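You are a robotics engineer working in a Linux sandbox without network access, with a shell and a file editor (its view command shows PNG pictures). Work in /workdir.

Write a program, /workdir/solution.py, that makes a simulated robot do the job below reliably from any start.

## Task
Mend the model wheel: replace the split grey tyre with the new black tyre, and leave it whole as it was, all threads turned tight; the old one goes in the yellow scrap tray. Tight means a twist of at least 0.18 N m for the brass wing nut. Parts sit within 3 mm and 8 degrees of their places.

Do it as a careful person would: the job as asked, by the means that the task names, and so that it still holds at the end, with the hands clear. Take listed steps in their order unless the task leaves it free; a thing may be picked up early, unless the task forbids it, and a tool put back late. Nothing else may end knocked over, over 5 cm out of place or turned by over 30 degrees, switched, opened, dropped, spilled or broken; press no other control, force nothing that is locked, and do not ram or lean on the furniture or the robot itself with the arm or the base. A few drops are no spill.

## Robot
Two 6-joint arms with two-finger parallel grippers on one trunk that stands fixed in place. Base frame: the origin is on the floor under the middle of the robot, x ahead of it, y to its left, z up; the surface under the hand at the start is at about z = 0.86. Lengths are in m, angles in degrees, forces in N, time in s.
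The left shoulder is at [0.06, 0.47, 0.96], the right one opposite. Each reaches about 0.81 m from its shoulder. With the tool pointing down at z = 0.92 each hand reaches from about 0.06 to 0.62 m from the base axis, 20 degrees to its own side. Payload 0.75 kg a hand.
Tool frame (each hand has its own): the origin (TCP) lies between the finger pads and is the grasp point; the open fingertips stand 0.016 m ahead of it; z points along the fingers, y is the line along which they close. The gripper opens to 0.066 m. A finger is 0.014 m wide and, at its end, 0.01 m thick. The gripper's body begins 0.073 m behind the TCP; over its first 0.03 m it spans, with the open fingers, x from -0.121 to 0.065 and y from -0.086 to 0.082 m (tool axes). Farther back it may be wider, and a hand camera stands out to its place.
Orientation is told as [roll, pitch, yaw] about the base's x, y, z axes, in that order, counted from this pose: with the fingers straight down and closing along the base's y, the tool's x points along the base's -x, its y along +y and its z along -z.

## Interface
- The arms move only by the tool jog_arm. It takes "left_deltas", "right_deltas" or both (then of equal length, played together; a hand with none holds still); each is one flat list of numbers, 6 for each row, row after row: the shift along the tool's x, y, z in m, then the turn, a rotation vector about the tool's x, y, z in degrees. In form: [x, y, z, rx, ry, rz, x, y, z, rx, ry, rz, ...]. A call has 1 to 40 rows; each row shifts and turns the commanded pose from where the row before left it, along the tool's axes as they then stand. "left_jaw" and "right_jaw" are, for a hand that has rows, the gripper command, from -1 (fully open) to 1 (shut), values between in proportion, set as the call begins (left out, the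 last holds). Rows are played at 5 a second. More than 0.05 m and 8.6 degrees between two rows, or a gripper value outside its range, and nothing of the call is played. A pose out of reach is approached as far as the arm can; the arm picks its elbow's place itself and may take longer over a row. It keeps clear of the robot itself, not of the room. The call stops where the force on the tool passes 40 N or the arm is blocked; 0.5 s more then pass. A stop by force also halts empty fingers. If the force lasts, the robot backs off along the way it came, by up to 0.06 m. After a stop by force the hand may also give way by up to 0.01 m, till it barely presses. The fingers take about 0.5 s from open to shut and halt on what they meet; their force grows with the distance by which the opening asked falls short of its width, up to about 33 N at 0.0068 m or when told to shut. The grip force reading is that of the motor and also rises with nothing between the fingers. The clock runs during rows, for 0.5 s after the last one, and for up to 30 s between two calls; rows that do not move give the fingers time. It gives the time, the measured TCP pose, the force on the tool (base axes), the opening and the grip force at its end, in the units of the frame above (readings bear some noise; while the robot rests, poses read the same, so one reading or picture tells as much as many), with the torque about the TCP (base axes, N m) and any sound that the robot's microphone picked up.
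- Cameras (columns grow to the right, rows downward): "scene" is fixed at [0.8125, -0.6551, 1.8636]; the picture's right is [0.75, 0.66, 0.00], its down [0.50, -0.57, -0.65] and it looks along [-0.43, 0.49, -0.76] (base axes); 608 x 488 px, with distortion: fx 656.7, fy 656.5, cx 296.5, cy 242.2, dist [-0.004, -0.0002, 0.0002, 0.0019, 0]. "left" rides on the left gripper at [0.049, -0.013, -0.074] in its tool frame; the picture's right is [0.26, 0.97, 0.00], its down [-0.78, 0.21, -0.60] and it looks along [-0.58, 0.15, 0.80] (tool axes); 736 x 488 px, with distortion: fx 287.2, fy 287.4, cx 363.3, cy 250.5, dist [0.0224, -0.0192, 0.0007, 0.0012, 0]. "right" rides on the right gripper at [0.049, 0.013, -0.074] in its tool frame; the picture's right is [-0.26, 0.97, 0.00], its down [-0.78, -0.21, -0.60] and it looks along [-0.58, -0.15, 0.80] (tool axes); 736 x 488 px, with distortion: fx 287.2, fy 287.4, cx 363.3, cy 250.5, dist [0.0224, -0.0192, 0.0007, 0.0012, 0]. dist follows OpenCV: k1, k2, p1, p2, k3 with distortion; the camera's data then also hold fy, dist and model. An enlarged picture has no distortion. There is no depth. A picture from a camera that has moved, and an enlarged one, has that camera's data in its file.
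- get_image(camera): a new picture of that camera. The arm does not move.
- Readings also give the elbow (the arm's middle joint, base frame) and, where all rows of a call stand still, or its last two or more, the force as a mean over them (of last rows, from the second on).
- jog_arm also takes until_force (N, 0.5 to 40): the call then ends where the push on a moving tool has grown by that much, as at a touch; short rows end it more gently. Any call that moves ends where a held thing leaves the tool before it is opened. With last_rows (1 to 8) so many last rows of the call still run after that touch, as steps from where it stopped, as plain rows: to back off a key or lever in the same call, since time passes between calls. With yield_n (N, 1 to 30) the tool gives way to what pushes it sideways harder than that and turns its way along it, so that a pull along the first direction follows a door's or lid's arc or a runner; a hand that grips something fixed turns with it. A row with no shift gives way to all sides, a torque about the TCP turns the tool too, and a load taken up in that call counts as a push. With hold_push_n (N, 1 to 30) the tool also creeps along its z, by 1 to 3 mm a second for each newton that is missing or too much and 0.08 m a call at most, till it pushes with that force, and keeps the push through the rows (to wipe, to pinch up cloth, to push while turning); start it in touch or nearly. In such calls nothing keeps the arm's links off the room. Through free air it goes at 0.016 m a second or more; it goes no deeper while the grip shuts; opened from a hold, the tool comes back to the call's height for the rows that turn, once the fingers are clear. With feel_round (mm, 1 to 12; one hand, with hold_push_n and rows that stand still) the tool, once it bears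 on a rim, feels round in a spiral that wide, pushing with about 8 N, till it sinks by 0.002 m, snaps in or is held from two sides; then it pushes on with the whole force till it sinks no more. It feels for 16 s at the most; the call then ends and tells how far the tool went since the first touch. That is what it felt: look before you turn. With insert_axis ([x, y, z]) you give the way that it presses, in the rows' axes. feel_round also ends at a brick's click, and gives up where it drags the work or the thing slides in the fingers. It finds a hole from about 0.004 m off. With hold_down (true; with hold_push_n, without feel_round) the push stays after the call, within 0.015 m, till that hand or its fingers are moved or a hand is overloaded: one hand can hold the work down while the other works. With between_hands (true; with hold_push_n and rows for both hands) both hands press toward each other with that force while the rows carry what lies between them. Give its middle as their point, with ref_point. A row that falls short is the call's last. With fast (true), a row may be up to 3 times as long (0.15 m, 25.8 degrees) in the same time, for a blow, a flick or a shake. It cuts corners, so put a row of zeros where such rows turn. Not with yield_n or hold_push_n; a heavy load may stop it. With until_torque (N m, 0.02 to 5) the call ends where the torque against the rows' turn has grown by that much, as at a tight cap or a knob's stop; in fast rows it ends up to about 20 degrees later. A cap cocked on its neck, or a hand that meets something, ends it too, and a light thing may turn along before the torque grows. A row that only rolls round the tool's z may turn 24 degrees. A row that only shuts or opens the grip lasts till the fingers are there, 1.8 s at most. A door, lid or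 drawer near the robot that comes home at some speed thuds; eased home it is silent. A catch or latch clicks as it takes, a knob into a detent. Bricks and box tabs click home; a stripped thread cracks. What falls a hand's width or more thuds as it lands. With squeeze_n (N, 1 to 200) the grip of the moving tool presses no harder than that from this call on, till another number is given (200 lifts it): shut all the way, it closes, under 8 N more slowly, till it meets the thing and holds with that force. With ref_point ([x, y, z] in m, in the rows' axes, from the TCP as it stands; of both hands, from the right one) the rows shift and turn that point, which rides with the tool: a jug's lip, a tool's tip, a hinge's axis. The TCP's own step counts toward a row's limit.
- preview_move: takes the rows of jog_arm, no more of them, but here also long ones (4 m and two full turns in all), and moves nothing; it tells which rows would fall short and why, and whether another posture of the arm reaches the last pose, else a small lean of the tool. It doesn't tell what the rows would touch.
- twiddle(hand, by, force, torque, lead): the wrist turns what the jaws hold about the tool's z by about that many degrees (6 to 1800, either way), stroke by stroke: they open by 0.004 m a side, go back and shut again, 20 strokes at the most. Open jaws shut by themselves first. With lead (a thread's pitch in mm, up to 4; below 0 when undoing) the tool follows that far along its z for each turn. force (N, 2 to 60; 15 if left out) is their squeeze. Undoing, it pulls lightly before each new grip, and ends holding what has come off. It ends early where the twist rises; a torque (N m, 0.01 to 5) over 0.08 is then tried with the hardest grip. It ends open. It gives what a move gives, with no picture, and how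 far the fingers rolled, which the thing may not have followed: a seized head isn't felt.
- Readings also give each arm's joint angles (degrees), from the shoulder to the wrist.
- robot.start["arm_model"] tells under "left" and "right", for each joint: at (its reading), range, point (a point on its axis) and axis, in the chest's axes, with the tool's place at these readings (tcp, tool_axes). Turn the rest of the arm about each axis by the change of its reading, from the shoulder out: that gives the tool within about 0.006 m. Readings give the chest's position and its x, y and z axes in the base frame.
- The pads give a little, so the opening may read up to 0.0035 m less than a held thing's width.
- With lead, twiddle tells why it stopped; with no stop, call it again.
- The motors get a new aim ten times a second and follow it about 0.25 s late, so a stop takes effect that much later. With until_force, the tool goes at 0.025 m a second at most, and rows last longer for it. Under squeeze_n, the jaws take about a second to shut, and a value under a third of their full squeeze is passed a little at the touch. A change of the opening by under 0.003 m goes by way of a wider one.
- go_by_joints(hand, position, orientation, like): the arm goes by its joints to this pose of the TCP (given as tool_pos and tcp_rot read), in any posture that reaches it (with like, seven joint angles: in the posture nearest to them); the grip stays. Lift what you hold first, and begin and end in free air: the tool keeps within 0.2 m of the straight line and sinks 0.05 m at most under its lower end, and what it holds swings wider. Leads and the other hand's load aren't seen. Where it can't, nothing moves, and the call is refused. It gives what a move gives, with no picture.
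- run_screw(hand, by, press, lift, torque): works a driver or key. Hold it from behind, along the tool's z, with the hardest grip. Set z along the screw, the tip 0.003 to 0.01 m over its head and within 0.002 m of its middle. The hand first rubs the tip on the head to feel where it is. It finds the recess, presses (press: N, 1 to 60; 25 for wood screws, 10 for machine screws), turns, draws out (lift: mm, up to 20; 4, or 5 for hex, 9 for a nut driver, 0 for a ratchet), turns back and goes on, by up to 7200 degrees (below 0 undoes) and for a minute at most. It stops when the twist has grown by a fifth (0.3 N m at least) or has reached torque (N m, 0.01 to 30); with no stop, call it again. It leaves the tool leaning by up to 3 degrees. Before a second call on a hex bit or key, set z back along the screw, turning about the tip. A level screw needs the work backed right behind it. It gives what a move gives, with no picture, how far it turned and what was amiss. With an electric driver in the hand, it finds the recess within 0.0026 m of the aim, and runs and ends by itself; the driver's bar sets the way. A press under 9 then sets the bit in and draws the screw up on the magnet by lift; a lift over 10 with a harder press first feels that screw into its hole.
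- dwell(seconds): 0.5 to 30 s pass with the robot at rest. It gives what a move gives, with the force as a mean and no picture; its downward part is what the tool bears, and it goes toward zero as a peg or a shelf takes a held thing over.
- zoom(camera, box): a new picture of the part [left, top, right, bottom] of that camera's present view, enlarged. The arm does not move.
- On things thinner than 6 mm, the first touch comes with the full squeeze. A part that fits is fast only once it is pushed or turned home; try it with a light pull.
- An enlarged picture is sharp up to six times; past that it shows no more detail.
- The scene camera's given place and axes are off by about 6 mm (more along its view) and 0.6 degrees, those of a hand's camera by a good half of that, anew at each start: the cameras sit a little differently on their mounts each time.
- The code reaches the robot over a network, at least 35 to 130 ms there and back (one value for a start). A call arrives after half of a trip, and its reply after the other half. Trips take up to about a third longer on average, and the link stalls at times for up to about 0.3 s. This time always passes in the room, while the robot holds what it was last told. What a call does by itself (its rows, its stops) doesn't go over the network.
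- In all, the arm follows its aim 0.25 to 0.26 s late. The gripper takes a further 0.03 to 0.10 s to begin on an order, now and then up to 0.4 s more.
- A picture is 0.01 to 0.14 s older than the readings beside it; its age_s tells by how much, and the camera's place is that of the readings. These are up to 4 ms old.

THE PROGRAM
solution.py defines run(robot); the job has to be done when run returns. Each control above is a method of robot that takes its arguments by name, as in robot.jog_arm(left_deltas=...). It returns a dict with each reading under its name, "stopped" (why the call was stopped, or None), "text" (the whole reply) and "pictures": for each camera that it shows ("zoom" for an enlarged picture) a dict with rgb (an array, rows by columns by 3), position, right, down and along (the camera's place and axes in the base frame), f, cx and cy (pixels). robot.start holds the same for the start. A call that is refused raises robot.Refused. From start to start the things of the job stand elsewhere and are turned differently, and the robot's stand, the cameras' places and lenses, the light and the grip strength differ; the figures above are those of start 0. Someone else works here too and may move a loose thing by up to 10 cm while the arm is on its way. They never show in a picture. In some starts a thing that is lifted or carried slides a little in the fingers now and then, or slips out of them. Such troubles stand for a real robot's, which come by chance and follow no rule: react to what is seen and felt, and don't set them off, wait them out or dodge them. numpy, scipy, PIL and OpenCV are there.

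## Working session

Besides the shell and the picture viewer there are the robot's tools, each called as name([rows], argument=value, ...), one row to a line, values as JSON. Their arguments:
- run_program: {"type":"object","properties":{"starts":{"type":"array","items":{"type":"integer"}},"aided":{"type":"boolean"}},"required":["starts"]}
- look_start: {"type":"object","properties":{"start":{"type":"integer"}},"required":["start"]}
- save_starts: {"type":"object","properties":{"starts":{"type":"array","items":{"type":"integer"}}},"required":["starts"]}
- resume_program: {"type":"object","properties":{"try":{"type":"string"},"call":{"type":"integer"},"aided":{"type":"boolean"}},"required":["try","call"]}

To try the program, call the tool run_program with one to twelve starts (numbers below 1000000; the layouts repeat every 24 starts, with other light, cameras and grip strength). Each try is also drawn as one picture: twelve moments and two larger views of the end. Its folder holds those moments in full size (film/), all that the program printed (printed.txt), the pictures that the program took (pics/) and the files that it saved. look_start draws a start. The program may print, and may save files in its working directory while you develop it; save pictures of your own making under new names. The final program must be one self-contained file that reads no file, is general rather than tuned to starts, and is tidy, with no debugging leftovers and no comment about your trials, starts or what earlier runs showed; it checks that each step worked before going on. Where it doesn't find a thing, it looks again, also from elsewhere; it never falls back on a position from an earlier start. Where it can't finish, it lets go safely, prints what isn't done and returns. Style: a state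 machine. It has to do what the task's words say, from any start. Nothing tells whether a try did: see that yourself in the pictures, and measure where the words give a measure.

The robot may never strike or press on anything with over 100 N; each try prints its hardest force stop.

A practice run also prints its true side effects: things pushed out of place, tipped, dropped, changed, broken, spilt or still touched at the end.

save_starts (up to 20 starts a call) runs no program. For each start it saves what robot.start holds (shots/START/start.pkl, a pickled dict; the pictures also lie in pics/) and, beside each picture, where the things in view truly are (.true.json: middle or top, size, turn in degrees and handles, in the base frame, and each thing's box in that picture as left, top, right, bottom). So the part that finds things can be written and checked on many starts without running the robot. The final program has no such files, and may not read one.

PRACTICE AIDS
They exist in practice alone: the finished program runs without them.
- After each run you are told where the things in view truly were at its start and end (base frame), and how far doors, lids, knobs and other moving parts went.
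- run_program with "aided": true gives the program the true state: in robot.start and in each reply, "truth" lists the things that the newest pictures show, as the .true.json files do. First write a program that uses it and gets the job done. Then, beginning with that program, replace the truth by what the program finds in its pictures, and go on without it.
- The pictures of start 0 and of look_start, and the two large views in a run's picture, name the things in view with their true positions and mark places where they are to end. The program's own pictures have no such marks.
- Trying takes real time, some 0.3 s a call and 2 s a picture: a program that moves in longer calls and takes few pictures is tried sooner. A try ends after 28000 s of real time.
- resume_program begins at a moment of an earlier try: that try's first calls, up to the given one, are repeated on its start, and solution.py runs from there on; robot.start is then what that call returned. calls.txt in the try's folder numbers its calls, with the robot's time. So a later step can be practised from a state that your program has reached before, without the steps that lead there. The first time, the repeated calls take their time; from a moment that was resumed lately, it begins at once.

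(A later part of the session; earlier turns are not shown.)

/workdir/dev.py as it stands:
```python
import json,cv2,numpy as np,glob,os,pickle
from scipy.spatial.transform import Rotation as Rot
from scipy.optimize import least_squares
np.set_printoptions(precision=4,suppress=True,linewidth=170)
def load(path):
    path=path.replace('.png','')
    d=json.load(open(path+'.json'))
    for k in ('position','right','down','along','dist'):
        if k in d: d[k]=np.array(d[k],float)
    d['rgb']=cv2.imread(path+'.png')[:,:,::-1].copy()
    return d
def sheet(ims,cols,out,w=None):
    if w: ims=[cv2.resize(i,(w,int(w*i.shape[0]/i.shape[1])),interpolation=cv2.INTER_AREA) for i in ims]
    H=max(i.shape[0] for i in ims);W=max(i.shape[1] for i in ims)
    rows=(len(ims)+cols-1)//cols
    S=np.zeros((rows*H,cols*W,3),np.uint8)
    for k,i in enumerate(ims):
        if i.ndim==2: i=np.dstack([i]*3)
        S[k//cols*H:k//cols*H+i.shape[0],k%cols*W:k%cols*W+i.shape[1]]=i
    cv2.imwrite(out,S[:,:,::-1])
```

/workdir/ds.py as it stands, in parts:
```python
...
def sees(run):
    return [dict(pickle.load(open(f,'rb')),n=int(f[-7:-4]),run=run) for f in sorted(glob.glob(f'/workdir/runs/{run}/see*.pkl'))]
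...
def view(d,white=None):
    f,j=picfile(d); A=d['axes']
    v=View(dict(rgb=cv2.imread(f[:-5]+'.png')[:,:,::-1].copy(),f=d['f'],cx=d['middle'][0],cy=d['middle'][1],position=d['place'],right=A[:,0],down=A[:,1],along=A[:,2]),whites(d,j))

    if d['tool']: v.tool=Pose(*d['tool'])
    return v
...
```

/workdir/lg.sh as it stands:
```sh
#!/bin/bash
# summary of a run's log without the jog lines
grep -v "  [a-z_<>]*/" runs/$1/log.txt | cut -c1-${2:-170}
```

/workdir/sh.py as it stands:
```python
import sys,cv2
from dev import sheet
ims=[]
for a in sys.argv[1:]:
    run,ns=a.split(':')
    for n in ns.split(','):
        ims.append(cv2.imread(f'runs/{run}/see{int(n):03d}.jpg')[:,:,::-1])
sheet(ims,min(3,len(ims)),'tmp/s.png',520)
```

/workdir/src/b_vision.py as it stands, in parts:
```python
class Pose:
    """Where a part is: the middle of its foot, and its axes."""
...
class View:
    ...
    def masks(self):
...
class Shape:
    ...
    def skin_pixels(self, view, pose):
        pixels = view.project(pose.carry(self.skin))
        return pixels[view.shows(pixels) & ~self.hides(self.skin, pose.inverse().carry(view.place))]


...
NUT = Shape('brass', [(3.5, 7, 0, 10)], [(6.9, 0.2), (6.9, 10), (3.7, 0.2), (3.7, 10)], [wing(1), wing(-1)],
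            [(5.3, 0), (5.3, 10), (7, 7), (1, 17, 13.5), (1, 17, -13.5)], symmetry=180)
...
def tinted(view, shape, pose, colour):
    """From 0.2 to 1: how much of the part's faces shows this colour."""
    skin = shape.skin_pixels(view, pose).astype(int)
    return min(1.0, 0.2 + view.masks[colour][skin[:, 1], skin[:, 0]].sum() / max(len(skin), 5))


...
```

run_program(starts=[25,28,30,31,32,34,35,37,38,39,40,41], aided=false)

```text
start 25: the program ran to its end; ended at 833 s after 706 calls; force stops 0; side effects: none; picture: runs/037_start25/film.png
truly, at the start (base frame, m): new black tyre middle [0.342, -0.13, 0.872], turned -162.0 degrees; red bead ring middle [0.4, -0.07, 0.922], turned -90.0 degrees; brass wing nut middle [0.4, -0.07, 0.935], turned -90.0 degrees; split grey tyre middle [0.4, -0.07, 0.906], turned -90.0 degrees; yellow scrap tray top [0.419, 0.062, 0.864], turned -99.0 degrees; yellow scrap tray middle [0.419, 0.062, 0.872], turned -99.0 degrees; failed grey print with shifted layers middle [0.556, -0.169, 0.867], turned 164.0 degrees; right catch of the spare battery middle [0.597, -0.05, 0.919], slid to -0.0 (shut 0.0, open 0.003); battery charger plug middle [0.65, 0.148, 0.96], turned 0.0 degrees; battery charger cord middle [0.625, 0.09, 0.874]; spare drill battery middle [0.63, -0.05, 0.918], turned 0.0 degrees; battery charger middle [0.63, -0.07, 0.884], turned 0.0 degrees
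truly, at the end (base frame, m): new black tyre middle [0.4, -0.07, 0.906], turned -121.0 degrees; red bead ring middle [0.4, -0.07, 0.922], turned -61.0 degrees; brass wing nut middle [0.4, -0.07, 0.934], turned -30.0 degrees; split grey tyre middle [0.419, 0.065, 0.876], turned -42.0 degrees; yellow scrap tray top [0.419, 0.062, 0.864], turned -99.0 degrees; white USB test lamp middle [0.597, -0.519, 0.864], turned 105.0 degrees; failed grey print with shifted layers middle [0.556, -0.169, 0.867], turned 164.0 degrees; wooden backing block middle [0.65, -0.29, 0.879], turned 94.0 degrees; yellow scrap tray middle [0.419, 0.062, 0.872], turned -99.0 degrees
truly, parts that move: right catch of the spare battery slides from 0 (shut) to 3 (open) mm: -0 at the start, -0 to -0 on the way, -0 at the end
Done: the new tyre is on, the wing nut is tight and the old tyre is in the tray.

start 28: the program ran to its end; ended at 886 s after 788 calls; force stops 0; side effects: none; picture: runs/037_start28/film.png
truly, at the start (base frame, m): new black tyre middle [0.332, -0.074, 0.872], turned 77.0 degrees; red bead ring middle [0.4, -0.07, 0.922], turned -90.0 degrees; brass wing nut middle [0.4, -0.07, 0.935], turned -90.0 degrees; split grey tyre middle [0.4, -0.07, 0.906], turned -90.0 degrees; yellow scrap tray top [0.403, 0.079, 0.864], turned -65.0 degrees; yellow scrap tray middle [0.403, 0.079, 0.872], turned -65.0 degrees; failed grey print with shifted layers middle [0.556, -0.169, 0.867], turned 164.0 degrees; right catch of the spare battery middle [0.596, -0.05, 0.919], slid to -0.0 (shut 0.0, open 0.003); battery charger plug middle [0.65, 0.148, 0.96], turned 0.0 degrees; spare drill battery middle [0.63, -0.05, 0.918], turned 0.0 degrees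; battery charger cord middle [0.625, 0.09, 0.874]; battery charger middle [0.63, -0.07, 0.884], turned 0.0 degrees; wooden backing block middle [0.65, -0.29, 0.879], turned 94.0 degrees
truly, at the end (base frame, m): new black tyre middle [0.4, -0.07, 0.906], turned 102.0 degrees; red bead ring middle [0.4, -0.07, 0.922], turned -62.0 degrees; brass wing nut middle [0.4, -0.07, 0.934], turned 151.0 degrees; split grey tyre middle [0.403, 0.08, 0.876], turned -72.0 degrees; yellow scrap tray top [0.404, 0.079, 0.864], turned -65.0 degrees; white USB test lamp middle [0.597, -0.519, 0.864], turned 105.0 degrees; yellow scrap tray middle [0.404, 0.079, 0.872], turned -65.0 degrees; wooden backing block middle [0.65, -0.29, 0.879], turned 94.0 degrees
truly, parts that move: right catch of the spare battery slides from 0 (shut) to 3 (open) mm: -0 at the start, -0 to -0 on the way, -0 at the end
Mishap: the wing nut is not on the stud
Done: the new tyre is on, the wing nut is tight and the old tyre is in the tray.

start 30: the program ran to its end; ended at 807 s after 708 calls; force stops 0; side effects: none; picture: runs/037_start30/film.png
truly, at the start (base frame, m): new black tyre middle [0.353, -0.015, 0.872], turned -162.0 degrees; red bead ring middle [0.4, 0.08, 0.922], turned -90.0 degrees; brass wing nut middle [0.4, 0.08, 0.935], turned -90.0 degrees; split grey tyre middle [0.4, 0.08, 0.906], turned -90.0 degrees; yellow scrap tray top [0.36, 0.198, 0.864], turned -77.0 degrees; yellow scrap tray middle [0.36, 0.198, 0.872], turned -77.0 degrees; battery charger plug middle [0.65, 0.298, 0.96], turned 0.0 degrees; battery charger cord middle [0.625, 0.24, 0.874]; failed grey print with shifted layers middle [0.556, -0.019, 0.867], turned 164.0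 degrees; spare drill battery middle [0.63, 0.1, 0.918], turned 0.0 degrees; battery charger middle [0.63, 0.08, 0.884], turned 0.0 degrees; wooden backing block middle [0.65, -0.14, 0.879], turned 94.0 degrees
truly, at the end (base frame, m): new black tyre middle [0.4, 0.08, 0.906], turned -115.0 degrees; red bead ring middle [0.4, 0.08, 0.922], turned -76.0 degrees; brass wing nut middle [0.4, 0.08, 0.934], turned -132.0 degrees; split grey tyre middle [0.363, 0.199, 0.876], turned -54.0 degrees; yellow scrap tray top [0.36, 0.198, 0.864], turned -77.0 degrees; yellow scrap tray middle [0.36, 0.198, 0.872], turned -77.0 degrees; white USB test lamp middle [0.597, -0.369, 0.864], turned 105.0 degrees; battery charger plug middle [0.65, 0.298, 0.96], turned 0.0 degrees; battery charger cord middle [0.625, 0.24, 0.874]
truly, parts that move: right catch of the spare battery slides from 0 (shut) to 3 (open) mm: -0 at the start, -0 to -0 on the way, -0 at the end
Done: the new tyre is on, the wing nut is tight and the old tyre is in the tray.

start 31: the program ran to its end; ended at 832 s after 744 calls; force stops 0; side effects: none; picture: runs/037_start31/film.png
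truly, at the start (base frame, m): new black tyre middle [0.346, 0.041, 0.872], turned -160.0 degrees; red bead ring middle [0.45, 0.08, 0.922], turned -90.0 degrees; brass wing nut middle [0.45, 0.08, 0.935], turned -90.0 degrees; split grey tyre middle [0.45, 0.08, 0.906], turned -90.0 degrees; yellow scrap tray top [0.428, 0.236, 0.864], turned -115.0 degrees; yellow scrap tray middle [0.428, 0.236, 0.872], turned -115.0 degrees; right catch of the spare battery middle [0.646, 0.1, 0.919], slid to -0.0 (shut 0.0, open 0.003); battery charger plug middle [0.7, 0.298, 0.96], turned 0.0 degrees
truly, at the end (base frame, m): new black tyre middle [0.45, 0.081, 0.906], turned 137.0 degrees; red bead ring middle [0.449, 0.08, 0.922], turned -47.0 degrees; brass wing nut middle [0.45, 0.08, 0.934], turned -124.0 degrees; split grey tyre middle [0.43, 0.238, 0.876], turned -43.0 degrees; yellow scrap tray top [0.428, 0.236, 0.864], turned -115.0 degrees; yellow scrap tray middle [0.428, 0.236, 0.872], turned -115.0 degrees; white USB test lamp middle [0.647, -0.369, 0.864], turned 105.0 degrees; battery charger plug middle [0.7, 0.298, 0.96], turned 0.0 degrees
truly, parts that move: right catch of the spare battery slides from 0 (shut) to 3 (open) mm: -0 at the start, -0 to -0 on the way, -0 at the end; left catch of the spare battery slides from 0 (shut) to 3 (open) mm: -0 at the start, -0 to -0 on the way, -0 at the end
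Done: the new tyre is on, the wing nut is tight and the old tyre is in the tray.

start 32: the program ran to its end; ended at 907 s after 767 calls; force stops 0; side effects: none; picture: runs/037_start32/film.png
truly, at the start (base frame, m): new black tyre middle [0.376, -0.133, 0.872], turned 82.0 degrees; red bead ring middle [0.45, -0.12, 0.922], turned -90.0 degrees; brass wing nut middle [0.45, -0.12, 0.935], turned -90.0 degrees; split grey tyre middle [0.45, -0.12, 0.906], turned -90.0 degrees; yellow scrap tray top [0.466, 0.066, 0.864], turned -89.0 degrees; yellow scrap tray middle [0.466, 0.066, 0.872], turned -89.0 degrees; failed grey print with shifted layers middle [0.606, -0.219, 0.867], turned 164.0 degrees; right catch of the spare battery middle [0.647, -0.1, 0.919], slid to -0.0 (shut 0.0, open 0.003); battery charger plug middle [0.7, 0.098, 0.96], turned 0.0 degrees
truly, at the end (base frame, m): new black tyre middle [0.449, -0.12, 0.906], turned 122.0 degrees; red bead ring middle [0.449, -0.12, 0.922], turned -50.0 degrees; brass wing nut middle [0.45, -0.12, 0.934], turned -23.0 degrees; split grey tyre middle [0.469, 0.067, 0.876], turned -32.0 degrees; yellow scrap tray top [0.466, 0.066, 0.864], turned -89.0 degrees; white USB test lamp middle [0.647, -0.569, 0.864], turned 105.0 degrees
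truly, parts that move: right catch of the spare battery slides from 0 (shut) to 3 (open) mm: -0 at the start, -0 to -0 on the way, -0 at the end
Mishap: stopped in row 2 (right hand): the held thing left the tool; the commanded pose is now the measured one
Done: the new tyre is on, the wing nut is tight and the old tyre is in the tray.

start 34: the program ran to its end; ended at 839 s after 752 calls; force stops 0; side effects: none; picture: runs/037_start34/film.png
truly, at the start (base frame, m): new black tyre middle [0.336, -0.115, 0.872], turned -154.0 degrees; red bead ring middle [0.4, 0.03, 0.922], turned -90.0 degrees; brass wing nut middle [0.4, 0.03, 0.935], turned -90.0 degrees; split grey tyre middle [0.4, 0.03, 0.906], turned -90.0 degrees; yellow scrap tray top [0.403, 0.166, 0.864], turned -69.0 degrees; yellow scrap tray middle [0.403, 0.166, 0.872], turned -69.0 degrees; failed grey print with shifted layers middle [0.556, -0.069, 0.867], turned 164.0 degrees; right catch of the spare battery middle [0.596, 0.05, 0.919], slid to -0.0 (shut 0.0, open 0.003); spare drill battery middle [0.63, 0.05, 0.918], turned 0.0 degrees; battery charger plug middle [0.65, 0.248, 0.96], turned 0.0 degrees; battery charger cord middle [0.625, 0.19, 0.874]; battery charger middle [0.63, 0.03, 0.884], turned 0.0 degrees
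truly, at the end (base frame, m): new black tyre middle [0.4, 0.03, 0.906], turned -123.0 degrees; red bead ring middle [0.4, 0.03, 0.922], turned -127.0 degrees; brass wing nut middle [0.4, 0.03, 0.934], turned 40.0 degrees; split grey tyre middle [0.41, 0.171, 0.876], turned -56.0 degrees; yellow scrap tray top [0.409, 0.169, 0.864], turned -67.0 degrees; yellow scrap tray middle [0.409, 0.169, 0.872], turned -67.0 degrees; white USB test lamp middle [0.597, -0.419, 0.864], turned 105.0 degrees; battery charger plug middle [0.65, 0.248, 0.96], turned 0.0 degrees
truly, parts that move: right catch of the spare battery slides from 0 (shut) to 3 (open) mm: -0 at the start, -0 to -0 on the way, -0 at the end
Mishap: the wing nut is not on the stud
Mishap: stopped in row 2 (left hand): the held thing left the tool; the commanded pose is now the measured one
Done: the new tyre is on, the wing nut is tight and the old tyre is in the tray.

start 35: the program ran to its end; ended at 918 s after 829 calls; force stops 0; side effects: none; picture: runs/037_start35/film.png
truly, at the start (base frame, m): new black tyre middle [0.464, -0.068, 0.872], turned -61.0 degrees; red bead ring middle [0.4, 0.03, 0.922], turned -90.0 degrees; brass wing nut middle [0.4, 0.03, 0.935], turned -90.0 degrees; split grey tyre middle [0.4, 0.03, 0.906], turned -90.0 degrees; yellow scrap tray top [0.384, 0.153, 0.864], turned -112.0 degrees; yellow scrap tray middle [0.384, 0.153, 0.872], turned -112.0 degrees; right catch of the spare battery middle [0.596, 0.05, 0.919], slid to -0.0 (shut 0.0, open 0.003); failed grey print with shifted layers middle [0.556, -0.069, 0.867], turned 164.0 degrees; battery charger plug middle [0.65, 0.248, 0.96], turned 0.0 degrees; spare drill battery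 middle [0.63, 0.05, 0.918], turned 0.0 degrees; battery charger cord middle [0.625, 0.19, 0.874]; battery charger middle [0.63, 0.03, 0.884], turned 0.0 degrees
truly, at the end (base frame, m): new black tyre middle [0.4, 0.03, 0.906], turned -56.0 degrees; red bead ring middle [0.4, 0.031, 0.922], turned -13.0 degrees; brass wing nut middle [0.4, 0.03, 0.934], turned 35.0 degrees; split grey tyre middle [0.391, 0.151, 0.876], turned -40.0 degrees; yellow scrap tray top [0.384, 0.153, 0.864], turned -112.0 degrees; yellow scrap tray middle [0.384, 0.153, 0.872], turned -112.0 degrees; white USB test lamp middle [0.597, -0.419, 0.864], turned 105.0 degrees; battery charger plug middle [0.65, 0.248, 0.96], turned 0.0 degrees
truly, parts that move: right catch of the spare battery slides from 0 (shut) to 3 (open) mm: -0 at the start, -0 to -0 on the way, -0 at the end
Mishap: stopped in row 2 (left hand): the held thing left the tool; the commanded pose is now the measured one
Done: the new tyre is on, the wing nut is tight and the old tyre is in the tray.

start 37: the program ran to its end; ended at 977 s after 920 calls; force stops 0; side effects: none; picture: runs/037_start37/film.png
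truly, at the start (base frame, m): new black tyre middle [0.42, -0.136, 0.872], turned 12.0 degrees; red bead ring middle [0.4, -0.07, 0.922], turned -90.0 degrees; brass wing nut middle [0.4, -0.07, 0.935], turned -90.0 degrees; split grey tyre middle [0.4, -0.07, 0.906], turned -90.0 degrees; yellow scrap tray top [0.45, 0.079, 0.864], turned -87.0 degrees; yellow scrap tray middle [0.45, 0.079, 0.872], turned -87.0 degrees; failed grey print with shifted layers middle [0.556, -0.169, 0.867], turned 164.0 degrees; right catch of the spare battery middle [0.596, -0.05, 0.919], slid to -0.0 (shut 0.0, open 0.003); battery charger plug middle [0.65, 0.148, 0.96], turned 0.0 degrees; battery charger cord middle [0.625, 0.09, 0.874]; spare drill battery middle [0.63, -0.05, 0.918], turned 0.0 degrees; battery charger middle [0.63, -0.07, 0.884], turned 0.0 degrees
truly, at the end (base frame, m): new black tyre middle [0.399, -0.07, 0.906], turned -37.0 degrees; red bead ring middle [0.4, -0.07, 0.922], turned -52.0 degrees; brass wing nut middle [0.4, -0.07, 0.934], turned 155.0 degrees; split grey tyre middle [0.453, 0.083, 0.876], turned -55.0 degrees; yellow scrap tray top [0.45, 0.079, 0.864], turned -87.0 degrees; white USB test lamp middle [0.597, -0.519, 0.864], turned 105.0 degrees; failed grey print with shifted layers middle [0.556, -0.169, 0.867], turned 164.0 degrees; wooden backing block middle [0.65, -0.29, 0.879], turned 94.0 degrees; yellow scrap tray middle [0.45, 0.079, 0.872], turned -87.0 degrees
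truly, parts that move: right catch of the spare battery slides from 0 (shut) to 3 (open) mm: -0 at the start, -0 to -0 on the way, -0 at the end
Mishap: stopped in row 2 (right hand): the held thing left the tool; the commanded pose is now the measured one
Mishap: the bead ring is not as it should be
Done: the new tyre is on, the wing nut is tight and the old tyre is in the tray.

start 38: the program ran to its end; ended at 956 s after 889 calls; force stops 0; side effects: none; picture: runs/037_start38/film.png
truly, at the start (base frame, m): new black tyre middle [0.463, -0.179, 0.872], turned 118.0 degrees; red bead ring middle [0.4, 0.03, 0.922], turned -90.0 degrees; brass wing nut middle [0.4, 0.03, 0.935], turned -90.0 degrees; split grey tyre middle [0.4, 0.03, 0.906], turned -90.0 degrees; yellow scrap tray top [0.41, 0.192, 0.864], turned -75.0 degrees; yellow scrap tray middle [0.41, 0.192, 0.872], turned -75.0 degrees; failed grey print with shifted layers middle [0.556, -0.069, 0.867], turned 164.0 degrees; right catch of the spare battery middle [0.596, 0.05, 0.919], slid to -0.0 (shut 0.0, open 0.003); spare drill battery middle [0.63, 0.05, 0.918], turned 0.0 degrees; battery charger plug middle [0.65, 0.248, 0.96], turned 0.0 degrees; battery charger middle [0.63, 0.03, 0.884], turned 0.0 degrees; battery charger cord middle [0.625, 0.19, 0.874]; left catch of the spare battery middle [0.664, 0.05, 0.919], slid to -0.0 (shut 0.0, open 0.003)
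truly, at the end (base frame, m): new black tyre middle [0.4, 0.03, 0.906], turned 147.0 degrees; red bead ring middle [0.4, 0.03, 0.922], turned 102.0 degrees; brass wing nut middle [0.4, 0.03, 0.934], turned -136.0 degrees; split grey tyre middle [0.417, 0.19, 0.876], turned -50.0 degrees; yellow scrap tray top [0.41, 0.192, 0.864], turned -75.0 degrees; yellow scrap tray middle [0.41, 0.192, 0.872], turned -75.0 degrees; white USB test lamp middle [0.597, -0.419, 0.864], turned 105.0 degrees; battery charger plug middle [0.65, 0.248, 0.96], turned 0.0 degrees
truly, parts that move: right catch of the spare battery slides from 0 (shut) to 3 (open) mm: -0 at the start, -0 to -0 on the way, -0 at the end; left catch of the spare battery slides from 0 (shut) to 3 (open) mm: -0 at the start, -0 to -0 on the way, -0 at the end
Mishap: the wing nut is not as it should be
Done: the new tyre is on, the wing nut is tight and the old tyre is in the tray.

start 39: the program ran to its end; ended at 831 s after 720 calls; force stops 0; side effects: none; picture: runs/037_start39/film.png
truly, at the start (base frame, m): new black tyre middle [0.435, -0.11, 0.872], turned 102.0 degrees; red bead ring middle [0.4, 0.08, 0.922], turned -90.0 degrees; brass wing nut middle [0.4, 0.08, 0.935], turned -90.0 degrees; split grey tyre middle [0.4, 0.08, 0.906], turned -90.0 degrees; yellow scrap tray top [0.359, 0.206, 0.864], turned -79.0 degrees; yellow scrap tray middle [0.359, 0.206, 0.872], turned -79.0 degrees; right catch of the spare battery middle [0.596, 0.1, 0.919], slid to -0.0 (shut 0.0, open 0.003); failed grey print with shifted layers middle [0.556, -0.019, 0.867], turned 164.0 degrees; spare drill battery middle [0.63, 0.1, 0.918], turned 0.0 degrees; battery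 charger plug middle [0.65, 0.298, 0.96], turned 0.0 degrees; battery charger cord middle [0.625, 0.24, 0.874]; battery charger middle [0.63, 0.08, 0.884], turned 0.0 degrees; wooden backing block middle [0.65, -0.14, 0.879], turned 94.0 degrees
truly, at the end (base frame, m): new black tyre middle [0.4, 0.081, 0.906], turned 122.0 degrees; red bead ring middle [0.4, 0.081, 0.922], turned 16.0 degrees; brass wing nut middle [0.4, 0.08, 0.934], turned -129.0 degrees; split grey tyre middle [0.361, 0.205, 0.876], turned -53.0 degrees; yellow scrap tray top [0.359, 0.206, 0.864], turned -79.0 degrees; yellow scrap tray middle [0.359, 0.206, 0.872], turned -79.0 degrees; white USB test lamp middle [0.597, -0.369, 0.864], turned 105.0 degrees; battery charger plug middle [0.65, 0.298, 0.96], turned 0.0 degrees; battery charger cord middle [0.625, 0.24, 0.874]
truly, parts that move: right catch of the spare battery slides from 0 (shut) to 3 (open) mm: -0 at the start, -0 to -0 on the way, -0 at the end
Done: the new tyre is on, the wing nut is tight and the old tyre is in the tray.

start 40: the program ran to its end; ended at 855 s after 761 calls; force stops 0; side effects: none; picture: runs/037_start40/film.png
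truly, at the start (base frame, m): new black tyre middle [0.485, -0.014, 0.872], turned -83.0 degrees; red bead ring middle [0.4, 0.03, 0.922], turned -90.0 degrees; brass wing nut middle [0.4, 0.03, 0.935], turned -90.0 degrees; split grey tyre middle [0.4, 0.03, 0.906], turned -90.0 degrees; yellow scrap tray top [0.387, 0.191, 0.864], turned -66.0 degrees; yellow scrap tray middle [0.387, 0.191, 0.872], turned -66.0 degrees; failed grey print with shifted layers middle [0.556, -0.069, 0.867], turned 164.0 degrees; right catch of the spare battery middle [0.596, 0.05, 0.919], slid to -0.0 (shut 0.0, open 0.003); battery charger plug middle [0.65, 0.248, 0.96], turned 0.0 degrees; battery charger cord middle [0.625, 0.19, 0.874]; spare drill battery middle [0.63, 0.05, 0.918], turned 0.0 degrees; battery charger middle [0.63, 0.03, 0.884], turned 0.0 degrees; left catch of the spare battery middle [0.664, 0.05, 0.919], slid to -0.0 (shut 0.0, open 0.003)
truly, at the end (base frame, m): new black tyre middle [0.4, 0.03, 0.906], turned -82.0 degrees; red bead ring middle [0.4, 0.03, 0.922], turned -67.0 degrees; brass wing nut middle [0.4, 0.03, 0.934], turned -134.0 degrees; split grey tyre middle [0.387, 0.193, 0.876], turned -49.0 degrees; yellow scrap tray top [0.387, 0.191, 0.864], turned -66.0 degrees; yellow scrap tray middle [0.387, 0.191, 0.872], turned -66.0 degrees; white USB test lamp middle [0.597, -0.419, 0.864], turned 105.0 degrees; battery charger plug middle [0.65, 0.248, 0.96], turned 0.0 degrees
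truly, parts that move: right catch of the spare battery slides from 0 (shut) to 3 (open) mm: -0 at the start, -0 to -0 on the way, -0 at the end; left catch of the spare battery slides from 0 (shut) to 3 (open) mm: -0 at the start, -0 to -0 on the way, -0 at the end
Mishap: the wing nut is not as it should be
Done: the new tyre is on, the wing nut is tight and the old tyre is in the tray.

start 41: the program ran to its end; ended at 905 s after 813 calls; force stops 0; side effects: none; picture: runs/037_start41/film.png
truly, at the start (base frame, m): new black tyre middle [0.329, -0.082, 0.872], turned 108.0 degrees; red bead ring middle [0.4, -0.07, 0.922], turned -90.0 degrees; brass wing nut middle [0.4, -0.07, 0.935], turned -90.0 degrees; split grey tyre middle [0.4, -0.07, 0.906], turned -90.0 degrees; yellow scrap tray top [0.46, 0.095, 0.864], turned -68.0 degrees; yellow scrap tray middle [0.46, 0.095, 0.872], turned -68.0 degrees; failed grey print with shifted layers middle [0.556, -0.169, 0.867], turned 164.0 degrees; right catch of the spare battery middle [0.596, -0.05, 0.919], slid to -0.0 (shut 0.0, open 0.003); spare drill battery middle [0.63, -0.05, 0.918], turned 0.0 degrees; battery charger middle [0.63, -0.07, 0.884], turned 0.0 degrees; battery charger plug middle [0.65, 0.148, 0.96], turned 0.0 degrees; battery charger cord middle [0.625, 0.09, 0.874]; wooden backing block middle [0.65, -0.29, 0.879], turned 94.0 degrees
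truly, at the end (base frame, m): new black tyre middle [0.4, -0.07, 0.906], turned 120.0 degrees; red bead ring middle [0.4, -0.071, 0.922], turned -28.0 degrees; brass wing nut middle [0.4, -0.07, 0.934], turned -36.0 degrees; split grey tyre middle [0.463, 0.098, 0.876], turned -36.0 degrees; yellow scrap tray top [0.46, 0.095, 0.864], turned -68.0 degrees; white USB test lamp middle [0.597, -0.519, 0.864], turned 105.0 degrees; failed grey print with shifted layers middle [0.556, -0.169, 0.867], turned 164.0 degrees; yellow scrap tray middle [0.46, 0.095, 0.872], turned -68.0 degrees; wooden backing block middle [0.65, -0.29, 0.879], turned 94.0 degrees
truly, parts that move: right catch of the spare battery slides from 0 (shut) to 3 (open) mm: -0 at the start, -0 to -0 on the way, -0 at the end
Done: the new tyre is on, the wing nut is tight and the old tyre is in the tray.
```

```bash
cd /workdir; for s in 28 32 34 35 37 38 40; do echo "--- $s"; ./lg.sh 037_start$s 130 | grep -B3 -A3 MISHAP; done; for s in 25 28 30 31 32 34 35 37 38 39 40 41; do grep -h "twists" runs/037_start$s/log.txt | cut -c1-200; done
```

```text
--- 28
#702 SEE68 see_nut brass wing nut [  0.1  -0.5 926.9] tilt 1.5 yaw 122 m=0.76 
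#710 SEE69 see_nut brass wing nut [  0.1  -0.5 926.5] tilt 1.7 yaw 121 m=0.73 
#716 SEE70 see_nut brass wing nut [  0.9  -1.2 924.8] tilt 0.9 yaw 170 m=0.29 
#716 MISHAP the wing nut is not on the stud
#719 == drive_nut call 719 t=796 real=1034
#723 SEE71 search brass wing nut [  0.2   0.4 925.4] tilt 2.3 yaw 171 m=0.56 
#747 SEE72 see_nut brass wing nut [  0.5  -0.1 926.2] tilt 2.2 yaw 169 m=0.71 
--- 32
#224 SEE31 spot red bead ring [  0.5   0.9 917.5] tilt 0.3 yaw 0 m=0.67 
#224 grasp bead ring right square_grasps roll 3.0 lean [-0. -0.] cost 4.8
#256 spot [ 0.038 -0.098  0.05 ] 0.0584 0.0758
#259 MISHAP stopped in row 2 (right hand): the held thing left the tool; the commanded pose is now the measured one
#263 == remove_ring call 263 t=325 real=443
#266 SEE32 search red bead ring [ 40.3 -99.4 859.9] tilt 3.1 yaw 1 m=0.65 
#266 == scrap_tyre call 266 t=327 real=448
--- 34
#147 SEE22 see_nut brass wing nut [ -0.2  -0.2 931.3] tilt 1.4 yaw 53 m=0.74 
#172 SEE23 see_nut brass wing nut [  0.1   0.2 931.5] tilt 1.5 yaw 53 m=0.71 
#183 SEE24 see_nut brass wing nut [ -0.3   3.8 931.6] tilt 1.5 yaw 133 m=0.18 
#183 MISHAP the wing nut is not on the stud
#186 == undo_nut call 186 t=236 real=335
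#190 SEE25 search brass wing nut [ 13.6  -1.7 922.3] tilt 88.4 yaw 70 m=0.51 
#190 == remove_nut call 190 t=241 real=346
--
#198 SEE26 spot brass wing nut [ 13.  -2. 923.] tilt 88.3 yaw 71 m=0.50 
#198 grasp wing nut left loose_grasps roll 51.1 lean [-7.5 -9.2] cost 26.8
#235 spot [-0.086  0.06   0.05 ] 0.038 0.1102
#238 MISHAP stopped in row 2 (left hand): the held thing left the tool; the commanded pose is now the measured one
#241 == remove_nut call 241 t=291 real=406
#245 SEE27 search brass wing nut [-106.5   61.8  856.1] tilt 1.9 yaw 172 m=0.70 
#245 == remove_ring call 245 t=296 real=413
--- 35
#238 grasp bead ring left square_grasps roll 7.9 lean [-0. -0.] cost 3.7
#244 SEE29 spot red bead ring [  0.3  -0.2 918. ] tilt 0.4 yaw 0 m=0.70 
#244 grasp bead ring left square_grasps roll 7.9 lean [-0. -0.] cost 4.6
#273 MISHAP stopped in row 2 (left hand): the held thing left the tool; the commanded pose is now the measured one
#275 == remove_ring call 275 t=321 real=425
#278 SEE30 search red bead ring [  0.7   2.3 929.1] tilt 34.0 yaw 162 m=0.76 
#281 grasp bead ring left square_grasps roll -57.0 lean [-16.2  25.7] cost 11.3
--- 37
#640 grasp bead ring right square_grasps roll 6.2 lean [-0. -0.] cost 0.5904
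#646 SEE54 spot red bead ring [ -13.6 -145.4  860.4] tilt 0.5 yaw -6 m=0.78 
#646 grasp bead ring right square_grasps roll 6.2 lean [-0. -0.] cost 0.8315
#660 MISHAP stopped in row 2 (right hand): the held thing left the tool; the commanded pose is now the measured one
#663 == fit_ring call 663 t=655 real=883
#666 SEE55 search red bead ring [ -17.1 -146.3  860.9] tilt 3.4 yaw 0 m=0.67 
#669 grasp bead ring right square_grasps roll 6.0 lean [-0. -0.] cost 3.7
#673 SEE56 spot red bead ring [ -19.3 -124.3  860.7] tilt 3.2 yaw 0 m=0.01 
#673 SEE57 search red bead ring [ -19.6 -125.3  864.7] tilt 14.2 yaw 1 m=0.01 
#673 MISHAP the bead ring is not as it should be
#677 == fit_ring call 677 t=668 real=904
#680 SEE58 search red bead ring [ -48.  -114.1  882.5] tilt 73.1 yaw 61 m=0.01 
#684 SEE59 search red bead ring [-12.7  -6.4 926. ] tilt 36.9 yaw -151 m=0.07 
--- 38
#590 grasp wing nut left square_grasps roll -0.414 lean [ 4. -0.] cost 26.3
#596 SEE57 spot brass wing nut [-78.6  38.2 857.7] tilt 3.5 yaw 133 m=0.02 
#596 SEE58 search brass wing nut [-77.9  39.1 862.5] tilt 4.0 yaw 130 m=0.06 
#596 MISHAP the wing nut is not as it should be
#600 == start_nut call 600 t=616 real=799
#603 SEE59 search brass wing nut [-60.4  18.5 867.9] tilt 21.4 yaw 124 m=0.47 
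#606 grasp wing nut left square_grasps roll -0.0336 lean [-15.8  -0. ] cost 64.3
--- 40
#541 grasp wing nut left square_grasps roll -1.4287 lean [-0. -0.] cost 26.3
#548 SEE46 spot brass wing nut [-83.3  67.7 854.6] tilt 5.3 yaw 124 m=0.01 
#548 SEE47 search brass wing nut [-52.4  62.7 860. ] tilt 89.0 yaw 48 m=0.01 
#548 MISHAP the wing nut is not as it should be
#552 == start_nut call 552 t=565 real=712
#556 SEE48 search brass wing nut [-46.1  72.  859. ] tilt 107.1 yaw 77 m=0.01 
#560 SEE49 search brass wing nut [-12.5  -8.3 914.8] tilt 85.9 yaw 115 m=0.05 
#691 twists 0. 0.05 0.09 0.09 0.02 0. -0.01 0.06 0.08 0.15 0.2 0.18 0.17 0.22 0.26 0.27 0.28 0.29 0.32 0.34
#772 twists 0. 0.07 0.06 0.05 0.09 -0.02 0.02 0.02 0.12 0.1 0.2 0.17 0.19 0.22 0.24 0.24 0.23 0.26 0.25 0.33 0.33
#693 twists 0. 0.1 0.1 0.05 0.06 0.03 0.01 0.03 0.09 0.1 0.13 0.21 0.19 0.19 0.25 0.21 0.26 0.26 0.29 0.28 0.31 0.3 0.34 0.35
#728 twists 0. 0.04 0.02 -0.01 -0.02 -0.03 0. 0.03 0.1 0.09 0.16 0.14 0.14 0.23 0.22 0.24 0.27 0.26 0.27 0.27 0.3 0.29 0.36 0.38
#752 twists 0. 0.02 0.08 0.08 0.1 0.05 0.02 0.01 0.08 0.07 0.12 0.15 0.12 0.14 0.2 0.19 0.18 0.23 0.27 0.27 0.27 0.31 0.3 0.32 0.4
#735 twists 0. 0.04 0.13 0.09 0.06 0.03 0.03 0.05 0.08 0.11 0.19 0.16 0.17 0.19 0.25 0.23 0.2 0.24 0.26 0.29 0.3 0.3 0.33 0.34
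#813 twists 0. 0.02 0.08 0.05 0.07 0. 0.05 0.03 0.06 0.09 0.09 0.16 0.15 0.16 0.18 0.21 0.25 0.22 0.24 0.26 0.26 0.33 0.35
#905 twists 0. 0.05 0.06 0. 0.01 -0.04 0.02 0.03 0.05 0.1 0.16 0.17 0.2 0.19 0.2 0.22 0.21 0.24 0.28 0.27 0.34 0.32
#872 twists 0. 0.05 0.08 0.1 0.04 0.04 0.02 0.02 0. 0.08 0.1 0.13 0.21 0.2 0.2 0.2 0.25 0.27 0.28 0.26 0.28 0.33 0.33
#705 twists 0. 0.11 0.11 0.09 0.01 -0.01 -0.01 0.01 0.04 0.13 0.15 0.15 0.23 0.19 0.23 0.27 0.33 0.31 0.35 0.36
#744 twists 0. 0.05 0.1 0.07 0.06 0.08 0.04 0.02 0.07 0.11 0.15 0.15 0.2 0.19 0.19 0.21 0.24 0.25 0.28 0.24 0.35 0.29 0.34 0.41
#797 twists 0. 0.06 0.09 0.07 0.05 0. 0.01 0.01 0.04 0.1 0.11 0.17 0.21 0.21 0.22 0.26 0.22 0.28 0.25 0.26 0.32 0.33 0.38
```

```bash
cd /workdir && awk -F'[# ]' '$2>=145 && $2<=186' runs/037_start34/log.txt | cut -c1-190; python3 sh.py 037_start28:70 037_start34:23,24,25 037_start38:57,59
```

```text
#145   undo_nut/release_nut/open_to l p=[ -0.9  -1.2 944.9] lean=[0.5 0.2] roll=110 aim=[-1.8  0.3  3.2] gap=40.0 F=[ 6.2 -0.4  1.9] Tz=0.01  
#146   see_nut/close_up/look l p=[ -1.   -1.2 944.9] lean=[0.5 0.2] roll=110 aim=[-1.7  0.4  3.2] gap=40.0 F=[ 5.   0.7 -0.4] Tz=-0.01  
#147 SEE22 see_nut brass wing nut [ -0.2  -0.2 931.3] tilt 1.4 yaw 53 m=0.74 
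#148   undo_nut/grip_nut/roll_to l p=[ -0.5   1.1 943.2] lean=[0.8 0.1] roll=-75 aim=[-0.3 -1.3  4.9] gap=40.0 F=[ 0.5 -0.4 -0.4] Tz=0.06  
#149   grip_nut/creep/nudge l p=[ -0.3   0.9 944.6] lean=[0.7 0.1] roll=-75 aim=[ 0.3 -1.4  3.5] gap=40.0 F=[-7.9 -0.6 -3.1] Tz=0.05  
#150   grip_nut/creep/nudge l p=[  0.5   0.2 944.9] lean=[0.4 0.1] roll=-75 aim=[-0.1 -1.6  5.3] gap=40.0 F=[ 8.6 -0.2  2. ] Tz=-0.02  
#151   grip_nut/creep/nudge l p=[  0.4   0.5 945. ] lean=[0.5 0. ] roll=-75 aim=[ 0.1 -2.   7.2] gap=40.0 F=[-2.6 -0.5 -2.6] Tz=-0.04  
#152   grip_nut/creep/nudge l p=[  0.4  -0.3 945. ] lean=[0.3 0.2] roll=-75 aim=[-0.6 -2.   9.1] gap=40.0 F=[8.9 0.5 2.4] Tz=0.01  
#153   grip_nut/creep/nudge l p=[  0.2  -0.2 945.2] lean=[0.4 0.2] roll=-75 aim=[-0.7 -1.9 10.9] gap=40.0 F=[ 0.7  1.1 -2.1] Tz=0.03  
#154   grip_nut/creep/nudge l p=[ -0.6  -1.1 945.3] lean=[0.3 0.2] roll=-75 aim=[-1.  -0.7 12.9] gap=40.0 F=[12.   0.7  1.7] Tz=-0.02  
#155   grip_nut/creep/nudge l p=[ -1.   -0.7 945.3] lean=[0.3 0.2] roll=-75 aim=[-0.8  0.2 12.9] gap=40.0 F=[13.4  0.7  1.2] Tz=-0.01  
#156   grip_nut/creep/nudge l p=[ -0.9  -0.6 945.5] lean=[0.4 0.2] roll=-75 aim=[-0.7  0.8 12.7] gap=40.0 F=[ 2.   0.2 -0.7] Tz=0.05  
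#157   grip_nut/creep/nudge l p=[ -1.5  -0.3 946.5] lean=[0.5 0.2] roll=-75 aim=[-0.1  1.9 13.6] gap=40.0 F=[-1.8 -0.5 -2.6] Tz=0.02  
#158   grip_nut/creep/nudge l p=[ -0.9  -0.6 944.9] lean=[0.3 0.2] roll=-75 aim=[-0.7  1.6 11.3] gap=40.0 F=[13.8 -0.6  1.8] Tz=-0.01  
#159   grip_nut/centre/nudge l p=[ -0.9  -0.5 945. ] lean=[0.2 0.1] roll=-75 aim=[-0.6  2.3 11.2] gap=40.0 F=[12.3 -0.2  0.8] Tz=-0.04  
#160   grip_nut/centre/nudge l p=[ -0.2   0.1 944.1] lean=[0.3 0.1] roll=-75 aim=[-0.6  2.1 12.1] gap=40.0 F=[14.   0.6  2.2] Tz=-0.03  
#161   grip_nut/creep/nudge l p=[  0.3   1.3 945.5] lean=[0.4 0.2] roll=-76 aim=[-0.1  1.1 12.6] gap=40.0 F=[-0.3  0.3 -2.3] Tz=0.02  
#162   grip_nut/creep/nudge l p=[  0.5   1.  947.1] lean=[0.2 0.1] roll=-75 aim=[ 0.2  0.4 11.1] gap=40.0 F=[-1.4 -0.4 -2.8] Tz=0.03  
#163   grip_nut/creep/nudge l p=[  1.2   0.7 946.3] lean=[0.  0.1] roll=-76 aim=[-0.5  0.   9.9] gap=40.0 F=[11.9  0.5  2.5] Tz=0.01  
#164   grip_nut/centre/nudge l p=[  1.2   0.6 946.4] lean=[0.  0.1] roll=-76 aim=[-0.5 -0.9  9.8] gap=40.0 F=[ 1.2 -0.2 -0.7] Tz=0.02  
#165   grip_nut/centre/nudge l p=[  1.2   0.7 946.7] lean=[0.  0.1] roll=-76 aim=[-0.5 -1.8  9.5] gap=40.0 F=[ 1.5  0.1 -1.6] Tz=-0.01  
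#166   grip_nut/centre/nudge l p=[  0.8   0.2 946.8] lean=[-0.   0.1] roll=-75 aim=[-0.5 -2.2  9.4] gap=40.0 F=[ 1.6  0.  -1. ] Tz=0.0  
#167   grip_nut/centre/nudge l p=[  0.1  -0.3 947.2] lean=[-0.   0.1] roll=-75 aim=[-0.5 -1.9  9. ] gap=40.0 F=[ 6.2  0.6 -0.6] Tz=0.01  
#168   grip_nut/shut/open_to l p=[ -0.2  -0.1 947.7] lean=[ 0. -0.] roll=-75 aim=[-0.1 -1.8  8.5] gap=12.8 F=[-2.7 -1.   0.8] Tz=-0.01  
#169   _run_code/undo_nut/roll_to l foot=[ -0.3  -0.4 932.6] lean=[-0.1 -0.1] roll=109 aim=[-0.3 -1.6  7.3] gap=12.8 F=[ 0.9  1.  -0.2] Tz=-0.04  
#170   undo_nut/release_nut/open_to l p=[ -0.5  -0.6 949.3] lean=[-0.2  0.1] roll=110 aim=[-0.3 -1.2  7. ] gap=40.0 F=[ 1.1 -0.9 -1.1] Tz=-0.01  
#171   see_nut/close_up/look l p=[ -0.5  -0.7 949.5] lean=[-0.2  0.1] roll=110 aim=[-0.4 -1.2  6.8] gap=40.0 F=[ 2.3  0.3 -0.9] Tz=0.01  
#172 SEE23 see_nut brass wing nut [  0.1   0.2 931.5] tilt 1.5 yaw 53 m=0.71 
#173   undo_nut/grip_nut/roll_to l p=[ -0.8  -0.9 950.9] lean=[-0.2  0.2] roll=-75 aim=[-0.4 -0.8  5.3] gap=40.0 F=[-4.4 -0.4 -2.6] Tz=-0.04  
#174   grip_nut/centre/nudge l p=[ -0.8  -0.9 951.1] lean=[-0.2  0.1] roll=-75 aim=[-0.4  0.   5.1] gap=40.0 F=[-0.6 -0.1 -0.5] Tz=0.01  
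#175   grip_nut/centre/nudge l p=[ -0.7  -1.  951.2] lean=[-0.2  0.1] roll=-75 aim=[-0.5  0.9  5. ] gap=40.0 F=[-2.   0.3 -1.8] Tz=0.03  
#176   grip_nut/centre/nudge l p=[ -0.7  -1.  951.3] lean=[-0.2  0.1] roll=-75 aim=[-0.5  1.7  4.9] gap=40.0 F=[-2.6 -1.2 -1.9] Tz=0.04  
#177   grip_nut/centre/nudge l p=[ -0.7  -0.8 951.4] lean=[-0.2  0.1] roll=-75 aim=[-0.4  2.4  4.8] gap=40.0 F=[ 7.2 -0.3  1.1] Tz=0.0  
#178   grip_nut/centre/nudge l p=[  0.7  -0.1 951.5] lean=[-0.4  0.1] roll=-75 aim=[-0.7  1.6  4.8] gap=40.0 F=[7.5 0.2 1.4] Tz=0.0  
#179   grip_nut/shut/open_to l p=[  1.1   0.5 950.4] lean=[-0.4  0.2] roll=-75 aim=[-0.5  1.   5.9] gap=12.8 F=[11.  -0.   3.3] Tz=0.02  
#180   _run_code/undo_nut/roll_to l foot=[  2.8  -0.4 936.2] lean=[-1.3  0.2] roll=110 aim=[-1.7  1.3  1.3] gap=12.8 F=[6.8 0.5 1.1] Tz=-0.05  
#181   undo_nut/release_nut/open_to l p=[  2.5  -0.1 954.1] lean=[-0.8  0.2] roll=110 aim=[-1.9  0.3  2.2] gap=40.1 F=[7.8 0.7 1.8] Tz=0.0  
#182   see_nut/close_up/look l p=[  2.5  -0.1 954. ] lean=[-0.8  0.2] roll=110 aim=[-1.9  0.3  2.3] gap=40.1 F=[6.4 0.4 1.7] Tz=-0.02  
#183 SEE24 see_nut brass wing nut [ -0.3   3.8 931.6] tilt 1.5 yaw 133 m=0.18 
#183 MISHAP the wing nut is not on the stud
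#184   _run_code/recover/open_to l p=[  2.6   0.3 953.7] lean=[-0.8  0.1] roll=110 aim=[-1.6 -0.   2.6] gap=49.7 F=[6.2 0.1 1.7] Tz=0.02  
#185   recover/rise/move l p=[  1.8   0.6 980.4] lean=[-3.5  0.2] roll=110 aim=[-1.   0.3 11.7] gap=49.7 F=[ 8.1  1.1 -0.2] Tz=-0.02  
#186   _run_code/recover/open_to l p=[  1.7   0.7 981.6] lean=[-3.5  0.2] roll=111 aim=[-0.9  0.4 10.5] gap=66.2 F=[ 2.4 -0.7 -1.6] Tz=-0.04  
#186 == undo_nut call 186 t=236 real=335
```

View /workdir/tmp/s.png

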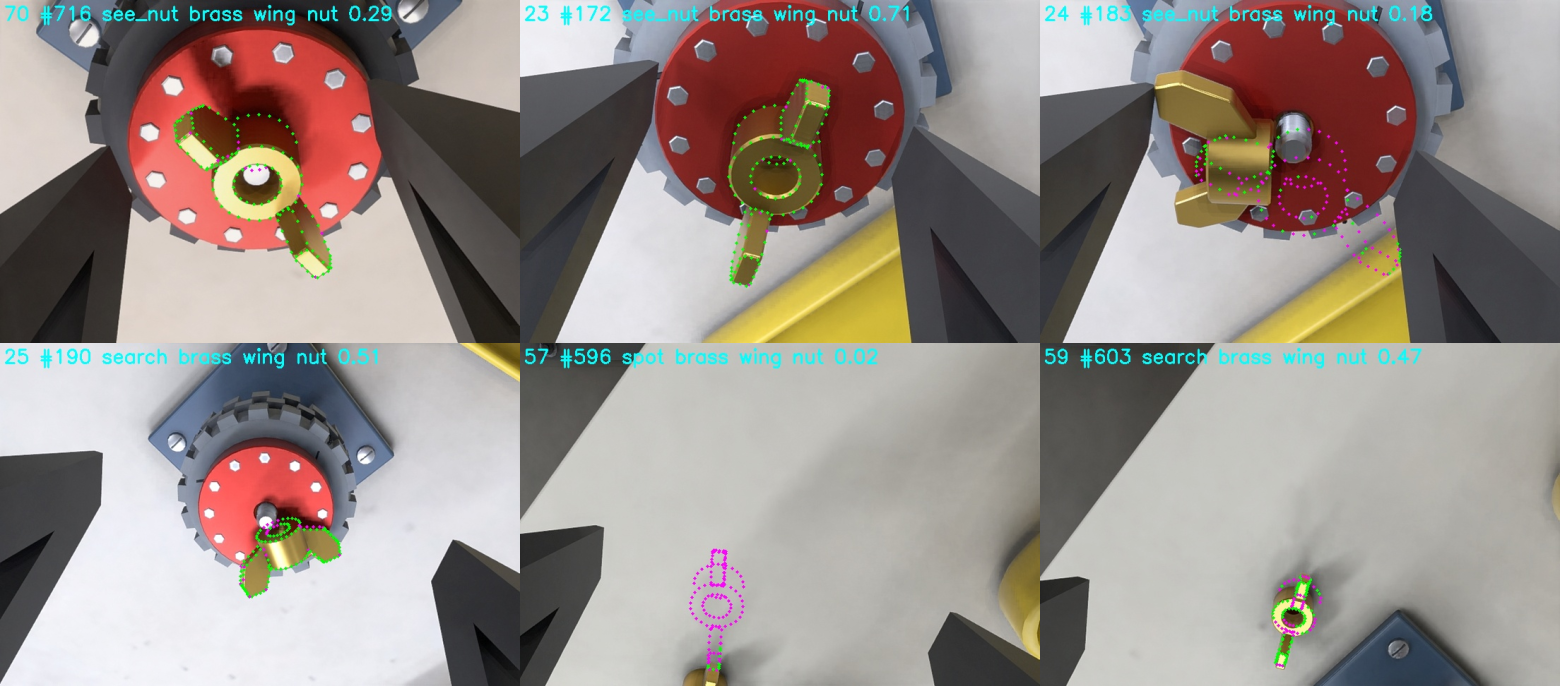

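```bash
cd /workdir && ls runs/037_start28/pics | head -8; ls runs/037_start28/pics | wc -l; cat ds.py | head -50
```

```text
000_left.json
000_left.png
000_right.json
000_right.png
000_scene.json
000_scene.png
004_zoom.json
004_zoom.png
188
import pickle,glob,os,sys,json,numpy as np,cv2
os.makedirs('/workdir/tmp/w',exist_ok=True); _c=os.getcwd(); os.chdir('/workdir/tmp/w'); sys.path.insert(0,'/workdir')
import solution as S
from solution import *
os.chdir(_c); S.record=lambda *a:None; S.note=lambda *a:None
SH={'brass wing nut':NUT,'red bead ring':RING,'split grey tyre':TYRE,'new black tyre':TYRE,'grey tyre':TYRE,'black tyre':TYRE,'rim':RIM,'wheel':WHEEL}
def sees(run):
    return [dict(pickle.load(open(f,'rb')),n=int(f[-7:-4]),run=run) for f in sorted(glob.glob(f'/workdir/runs/{run}/see*.pkl'))]
_J={}
def picfile(d):
    run=d['run']
    if run not in _J: _J[run]=[(f,json.load(open(f))) for f in sorted(glob.glob(f'/workdir/runs/{run}/pics/*zoom.json'))]
    c=[(abs(j['f']-d['f'])+abs(j['cx']-d['middle'][0])+abs(j['cy']-d['middle'][1]),abs(int(os.path.basename(f).split('_')[0])-d['call']),f,j) for f,j in _J[run]]
    c=[x for x in c if x[0]<0.3]
    return min(c,key=lambda x:x[1])[2:]
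def view(d,white=None):
    f,j=picfile(d); A=d['axes']
    v=View(dict(rgb=cv2.imread(f[:-5]+'.png')[:,:,::-1].copy(),f=d['f'],cx=d['middle'][0],cy=d['middle'][1],position=d['place'],right=A[:,0],down=A[:,1],along=A[:,2]),whites(d,j))

    if d['tool']: v.tool=Pose(*d['tool'])
    return v
def whites(d,j):
    run=d['run']; W={c:white_of(cv2.imread(f'/workdir/runs/{run}/pics/000_{c}.png')[:,:,::-1]) for c in('left','right','scene')}
    if not d['tool']: return W['scene']
    t=Pose(*d['tool']); return W['left' if t.inverse().carry(d['place'])[1]<0 else 'right']
```

```bash
cd /workdir && cat > t29.py <<'E'
from ds import *
rows=[]
for s in (25,28,30,31,32,34,35,37,38,39,40,41):
    for d in sees(f'037_start{s}'):
        if d['name']=='brass wing nut' and d['who'] in('spot','see_nut','in_hand','search') and d['m']>0.25:
            v=view(d); p=Pose(*d['pose']); t=tinted(v,NUT,p,'brass')
            if t<0.9:
                sk=NUT.skin_pixels(v,p).astype(int); bad=~v.masks['brass'][sk[:,1],sk[:,0]]
                c=v.colour[sk[bad,1],sk[bad,0]]
                print(s,d['n'],d['who'],round(d['m'],2),round(t,2),'white',int(v.white[1]),np.round(np.percentile(c[:,1],[20,50,80]),2).tolist(),'b/g',np.round(np.percentile(c[:,2]/c[:,1],[20,50,80]),2).tolist())
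E
python3 t29.py
```

```text
25 60 see_nut 0.58 0.89 white 197 [0.08, 1.16, 1.17] b/g [0.41, 0.68, 0.79]
28 70 see_nut 0.29 0.41 white 204 [0.74, 1.17, 1.18] b/g [0.67, 0.73, 0.76]
32 61 see_nut 0.6 0.79 white 257 [0.24, 1.0, 1.0] b/g [0.69, 0.91, 1.04]
32 62 see_nut 0.6 0.79 white 257 [0.2, 0.99, 1.0] b/g [0.58, 0.85, 0.94]
32 63 see_nut 0.6 0.81 white 257 [0.2, 0.98, 1.0] b/g [0.52, 0.93, 1.04]
32 64 see_nut 0.6 0.81 white 257 [0.19, 0.99, 1.0] b/g [0.4, 1.01, 1.07]
32 65 see_nut 0.57 0.79 white 257 [0.18, 1.0, 1.0] b/g [0.45, 0.96, 1.07]
32 66 see_nut 0.61 0.82 white 257 [0.17, 1.0, 1.0] b/g [0.5, 0.9, 1.03]
32 67 see_nut 0.58 0.77 white 257 [0.19, 1.0, 1.0] b/g [0.61, 0.89, 1.07]
32 68 see_nut 0.52 0.72 white 257 [0.17, 1.0, 1.0] b/g [0.51, 0.87, 1.07]
32 69 see_nut 0.58 0.77 white 257 [0.16, 1.0, 1.0] b/g [0.48, 0.91, 1.07]
32 70 see_nut 0.58 0.79 white 257 [0.14, 0.92, 1.0] b/g [0.34, 0.94, 1.07]
32 71 see_nut 0.42 0.63 white 257 [0.11, 1.0, 1.0] b/g [0.6, 0.79, 0.82]
34 25 search 0.51 0.84 white 225 [0.06, 0.1, 0.18] b/g [0.35, 0.47, 0.77]
34 26 spot 0.5 0.87 white 225 [0.06, 0.08, 0.49] b/g [0.27, 0.32, 0.77]
35 27 in_hand 0.36 0.86 white 182 [0.77, 1.04, 1.05] b/g [0.89, 1.0, 1.0]
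40 55 see_nut 0.6 0.85 white 213 [0.15, 0.71, 1.14] b/g [0.48, 0.68, 0.75]
40 62 see_nut 0.59 0.88 white 215 [0.09, 0.26, 1.14] b/g [0.36, 0.67, 0.75]
40 63 see_nut 0.59 0.89 white 219 [0.08, 0.2, 1.13] b/g [0.38, 0.67, 0.72]
```

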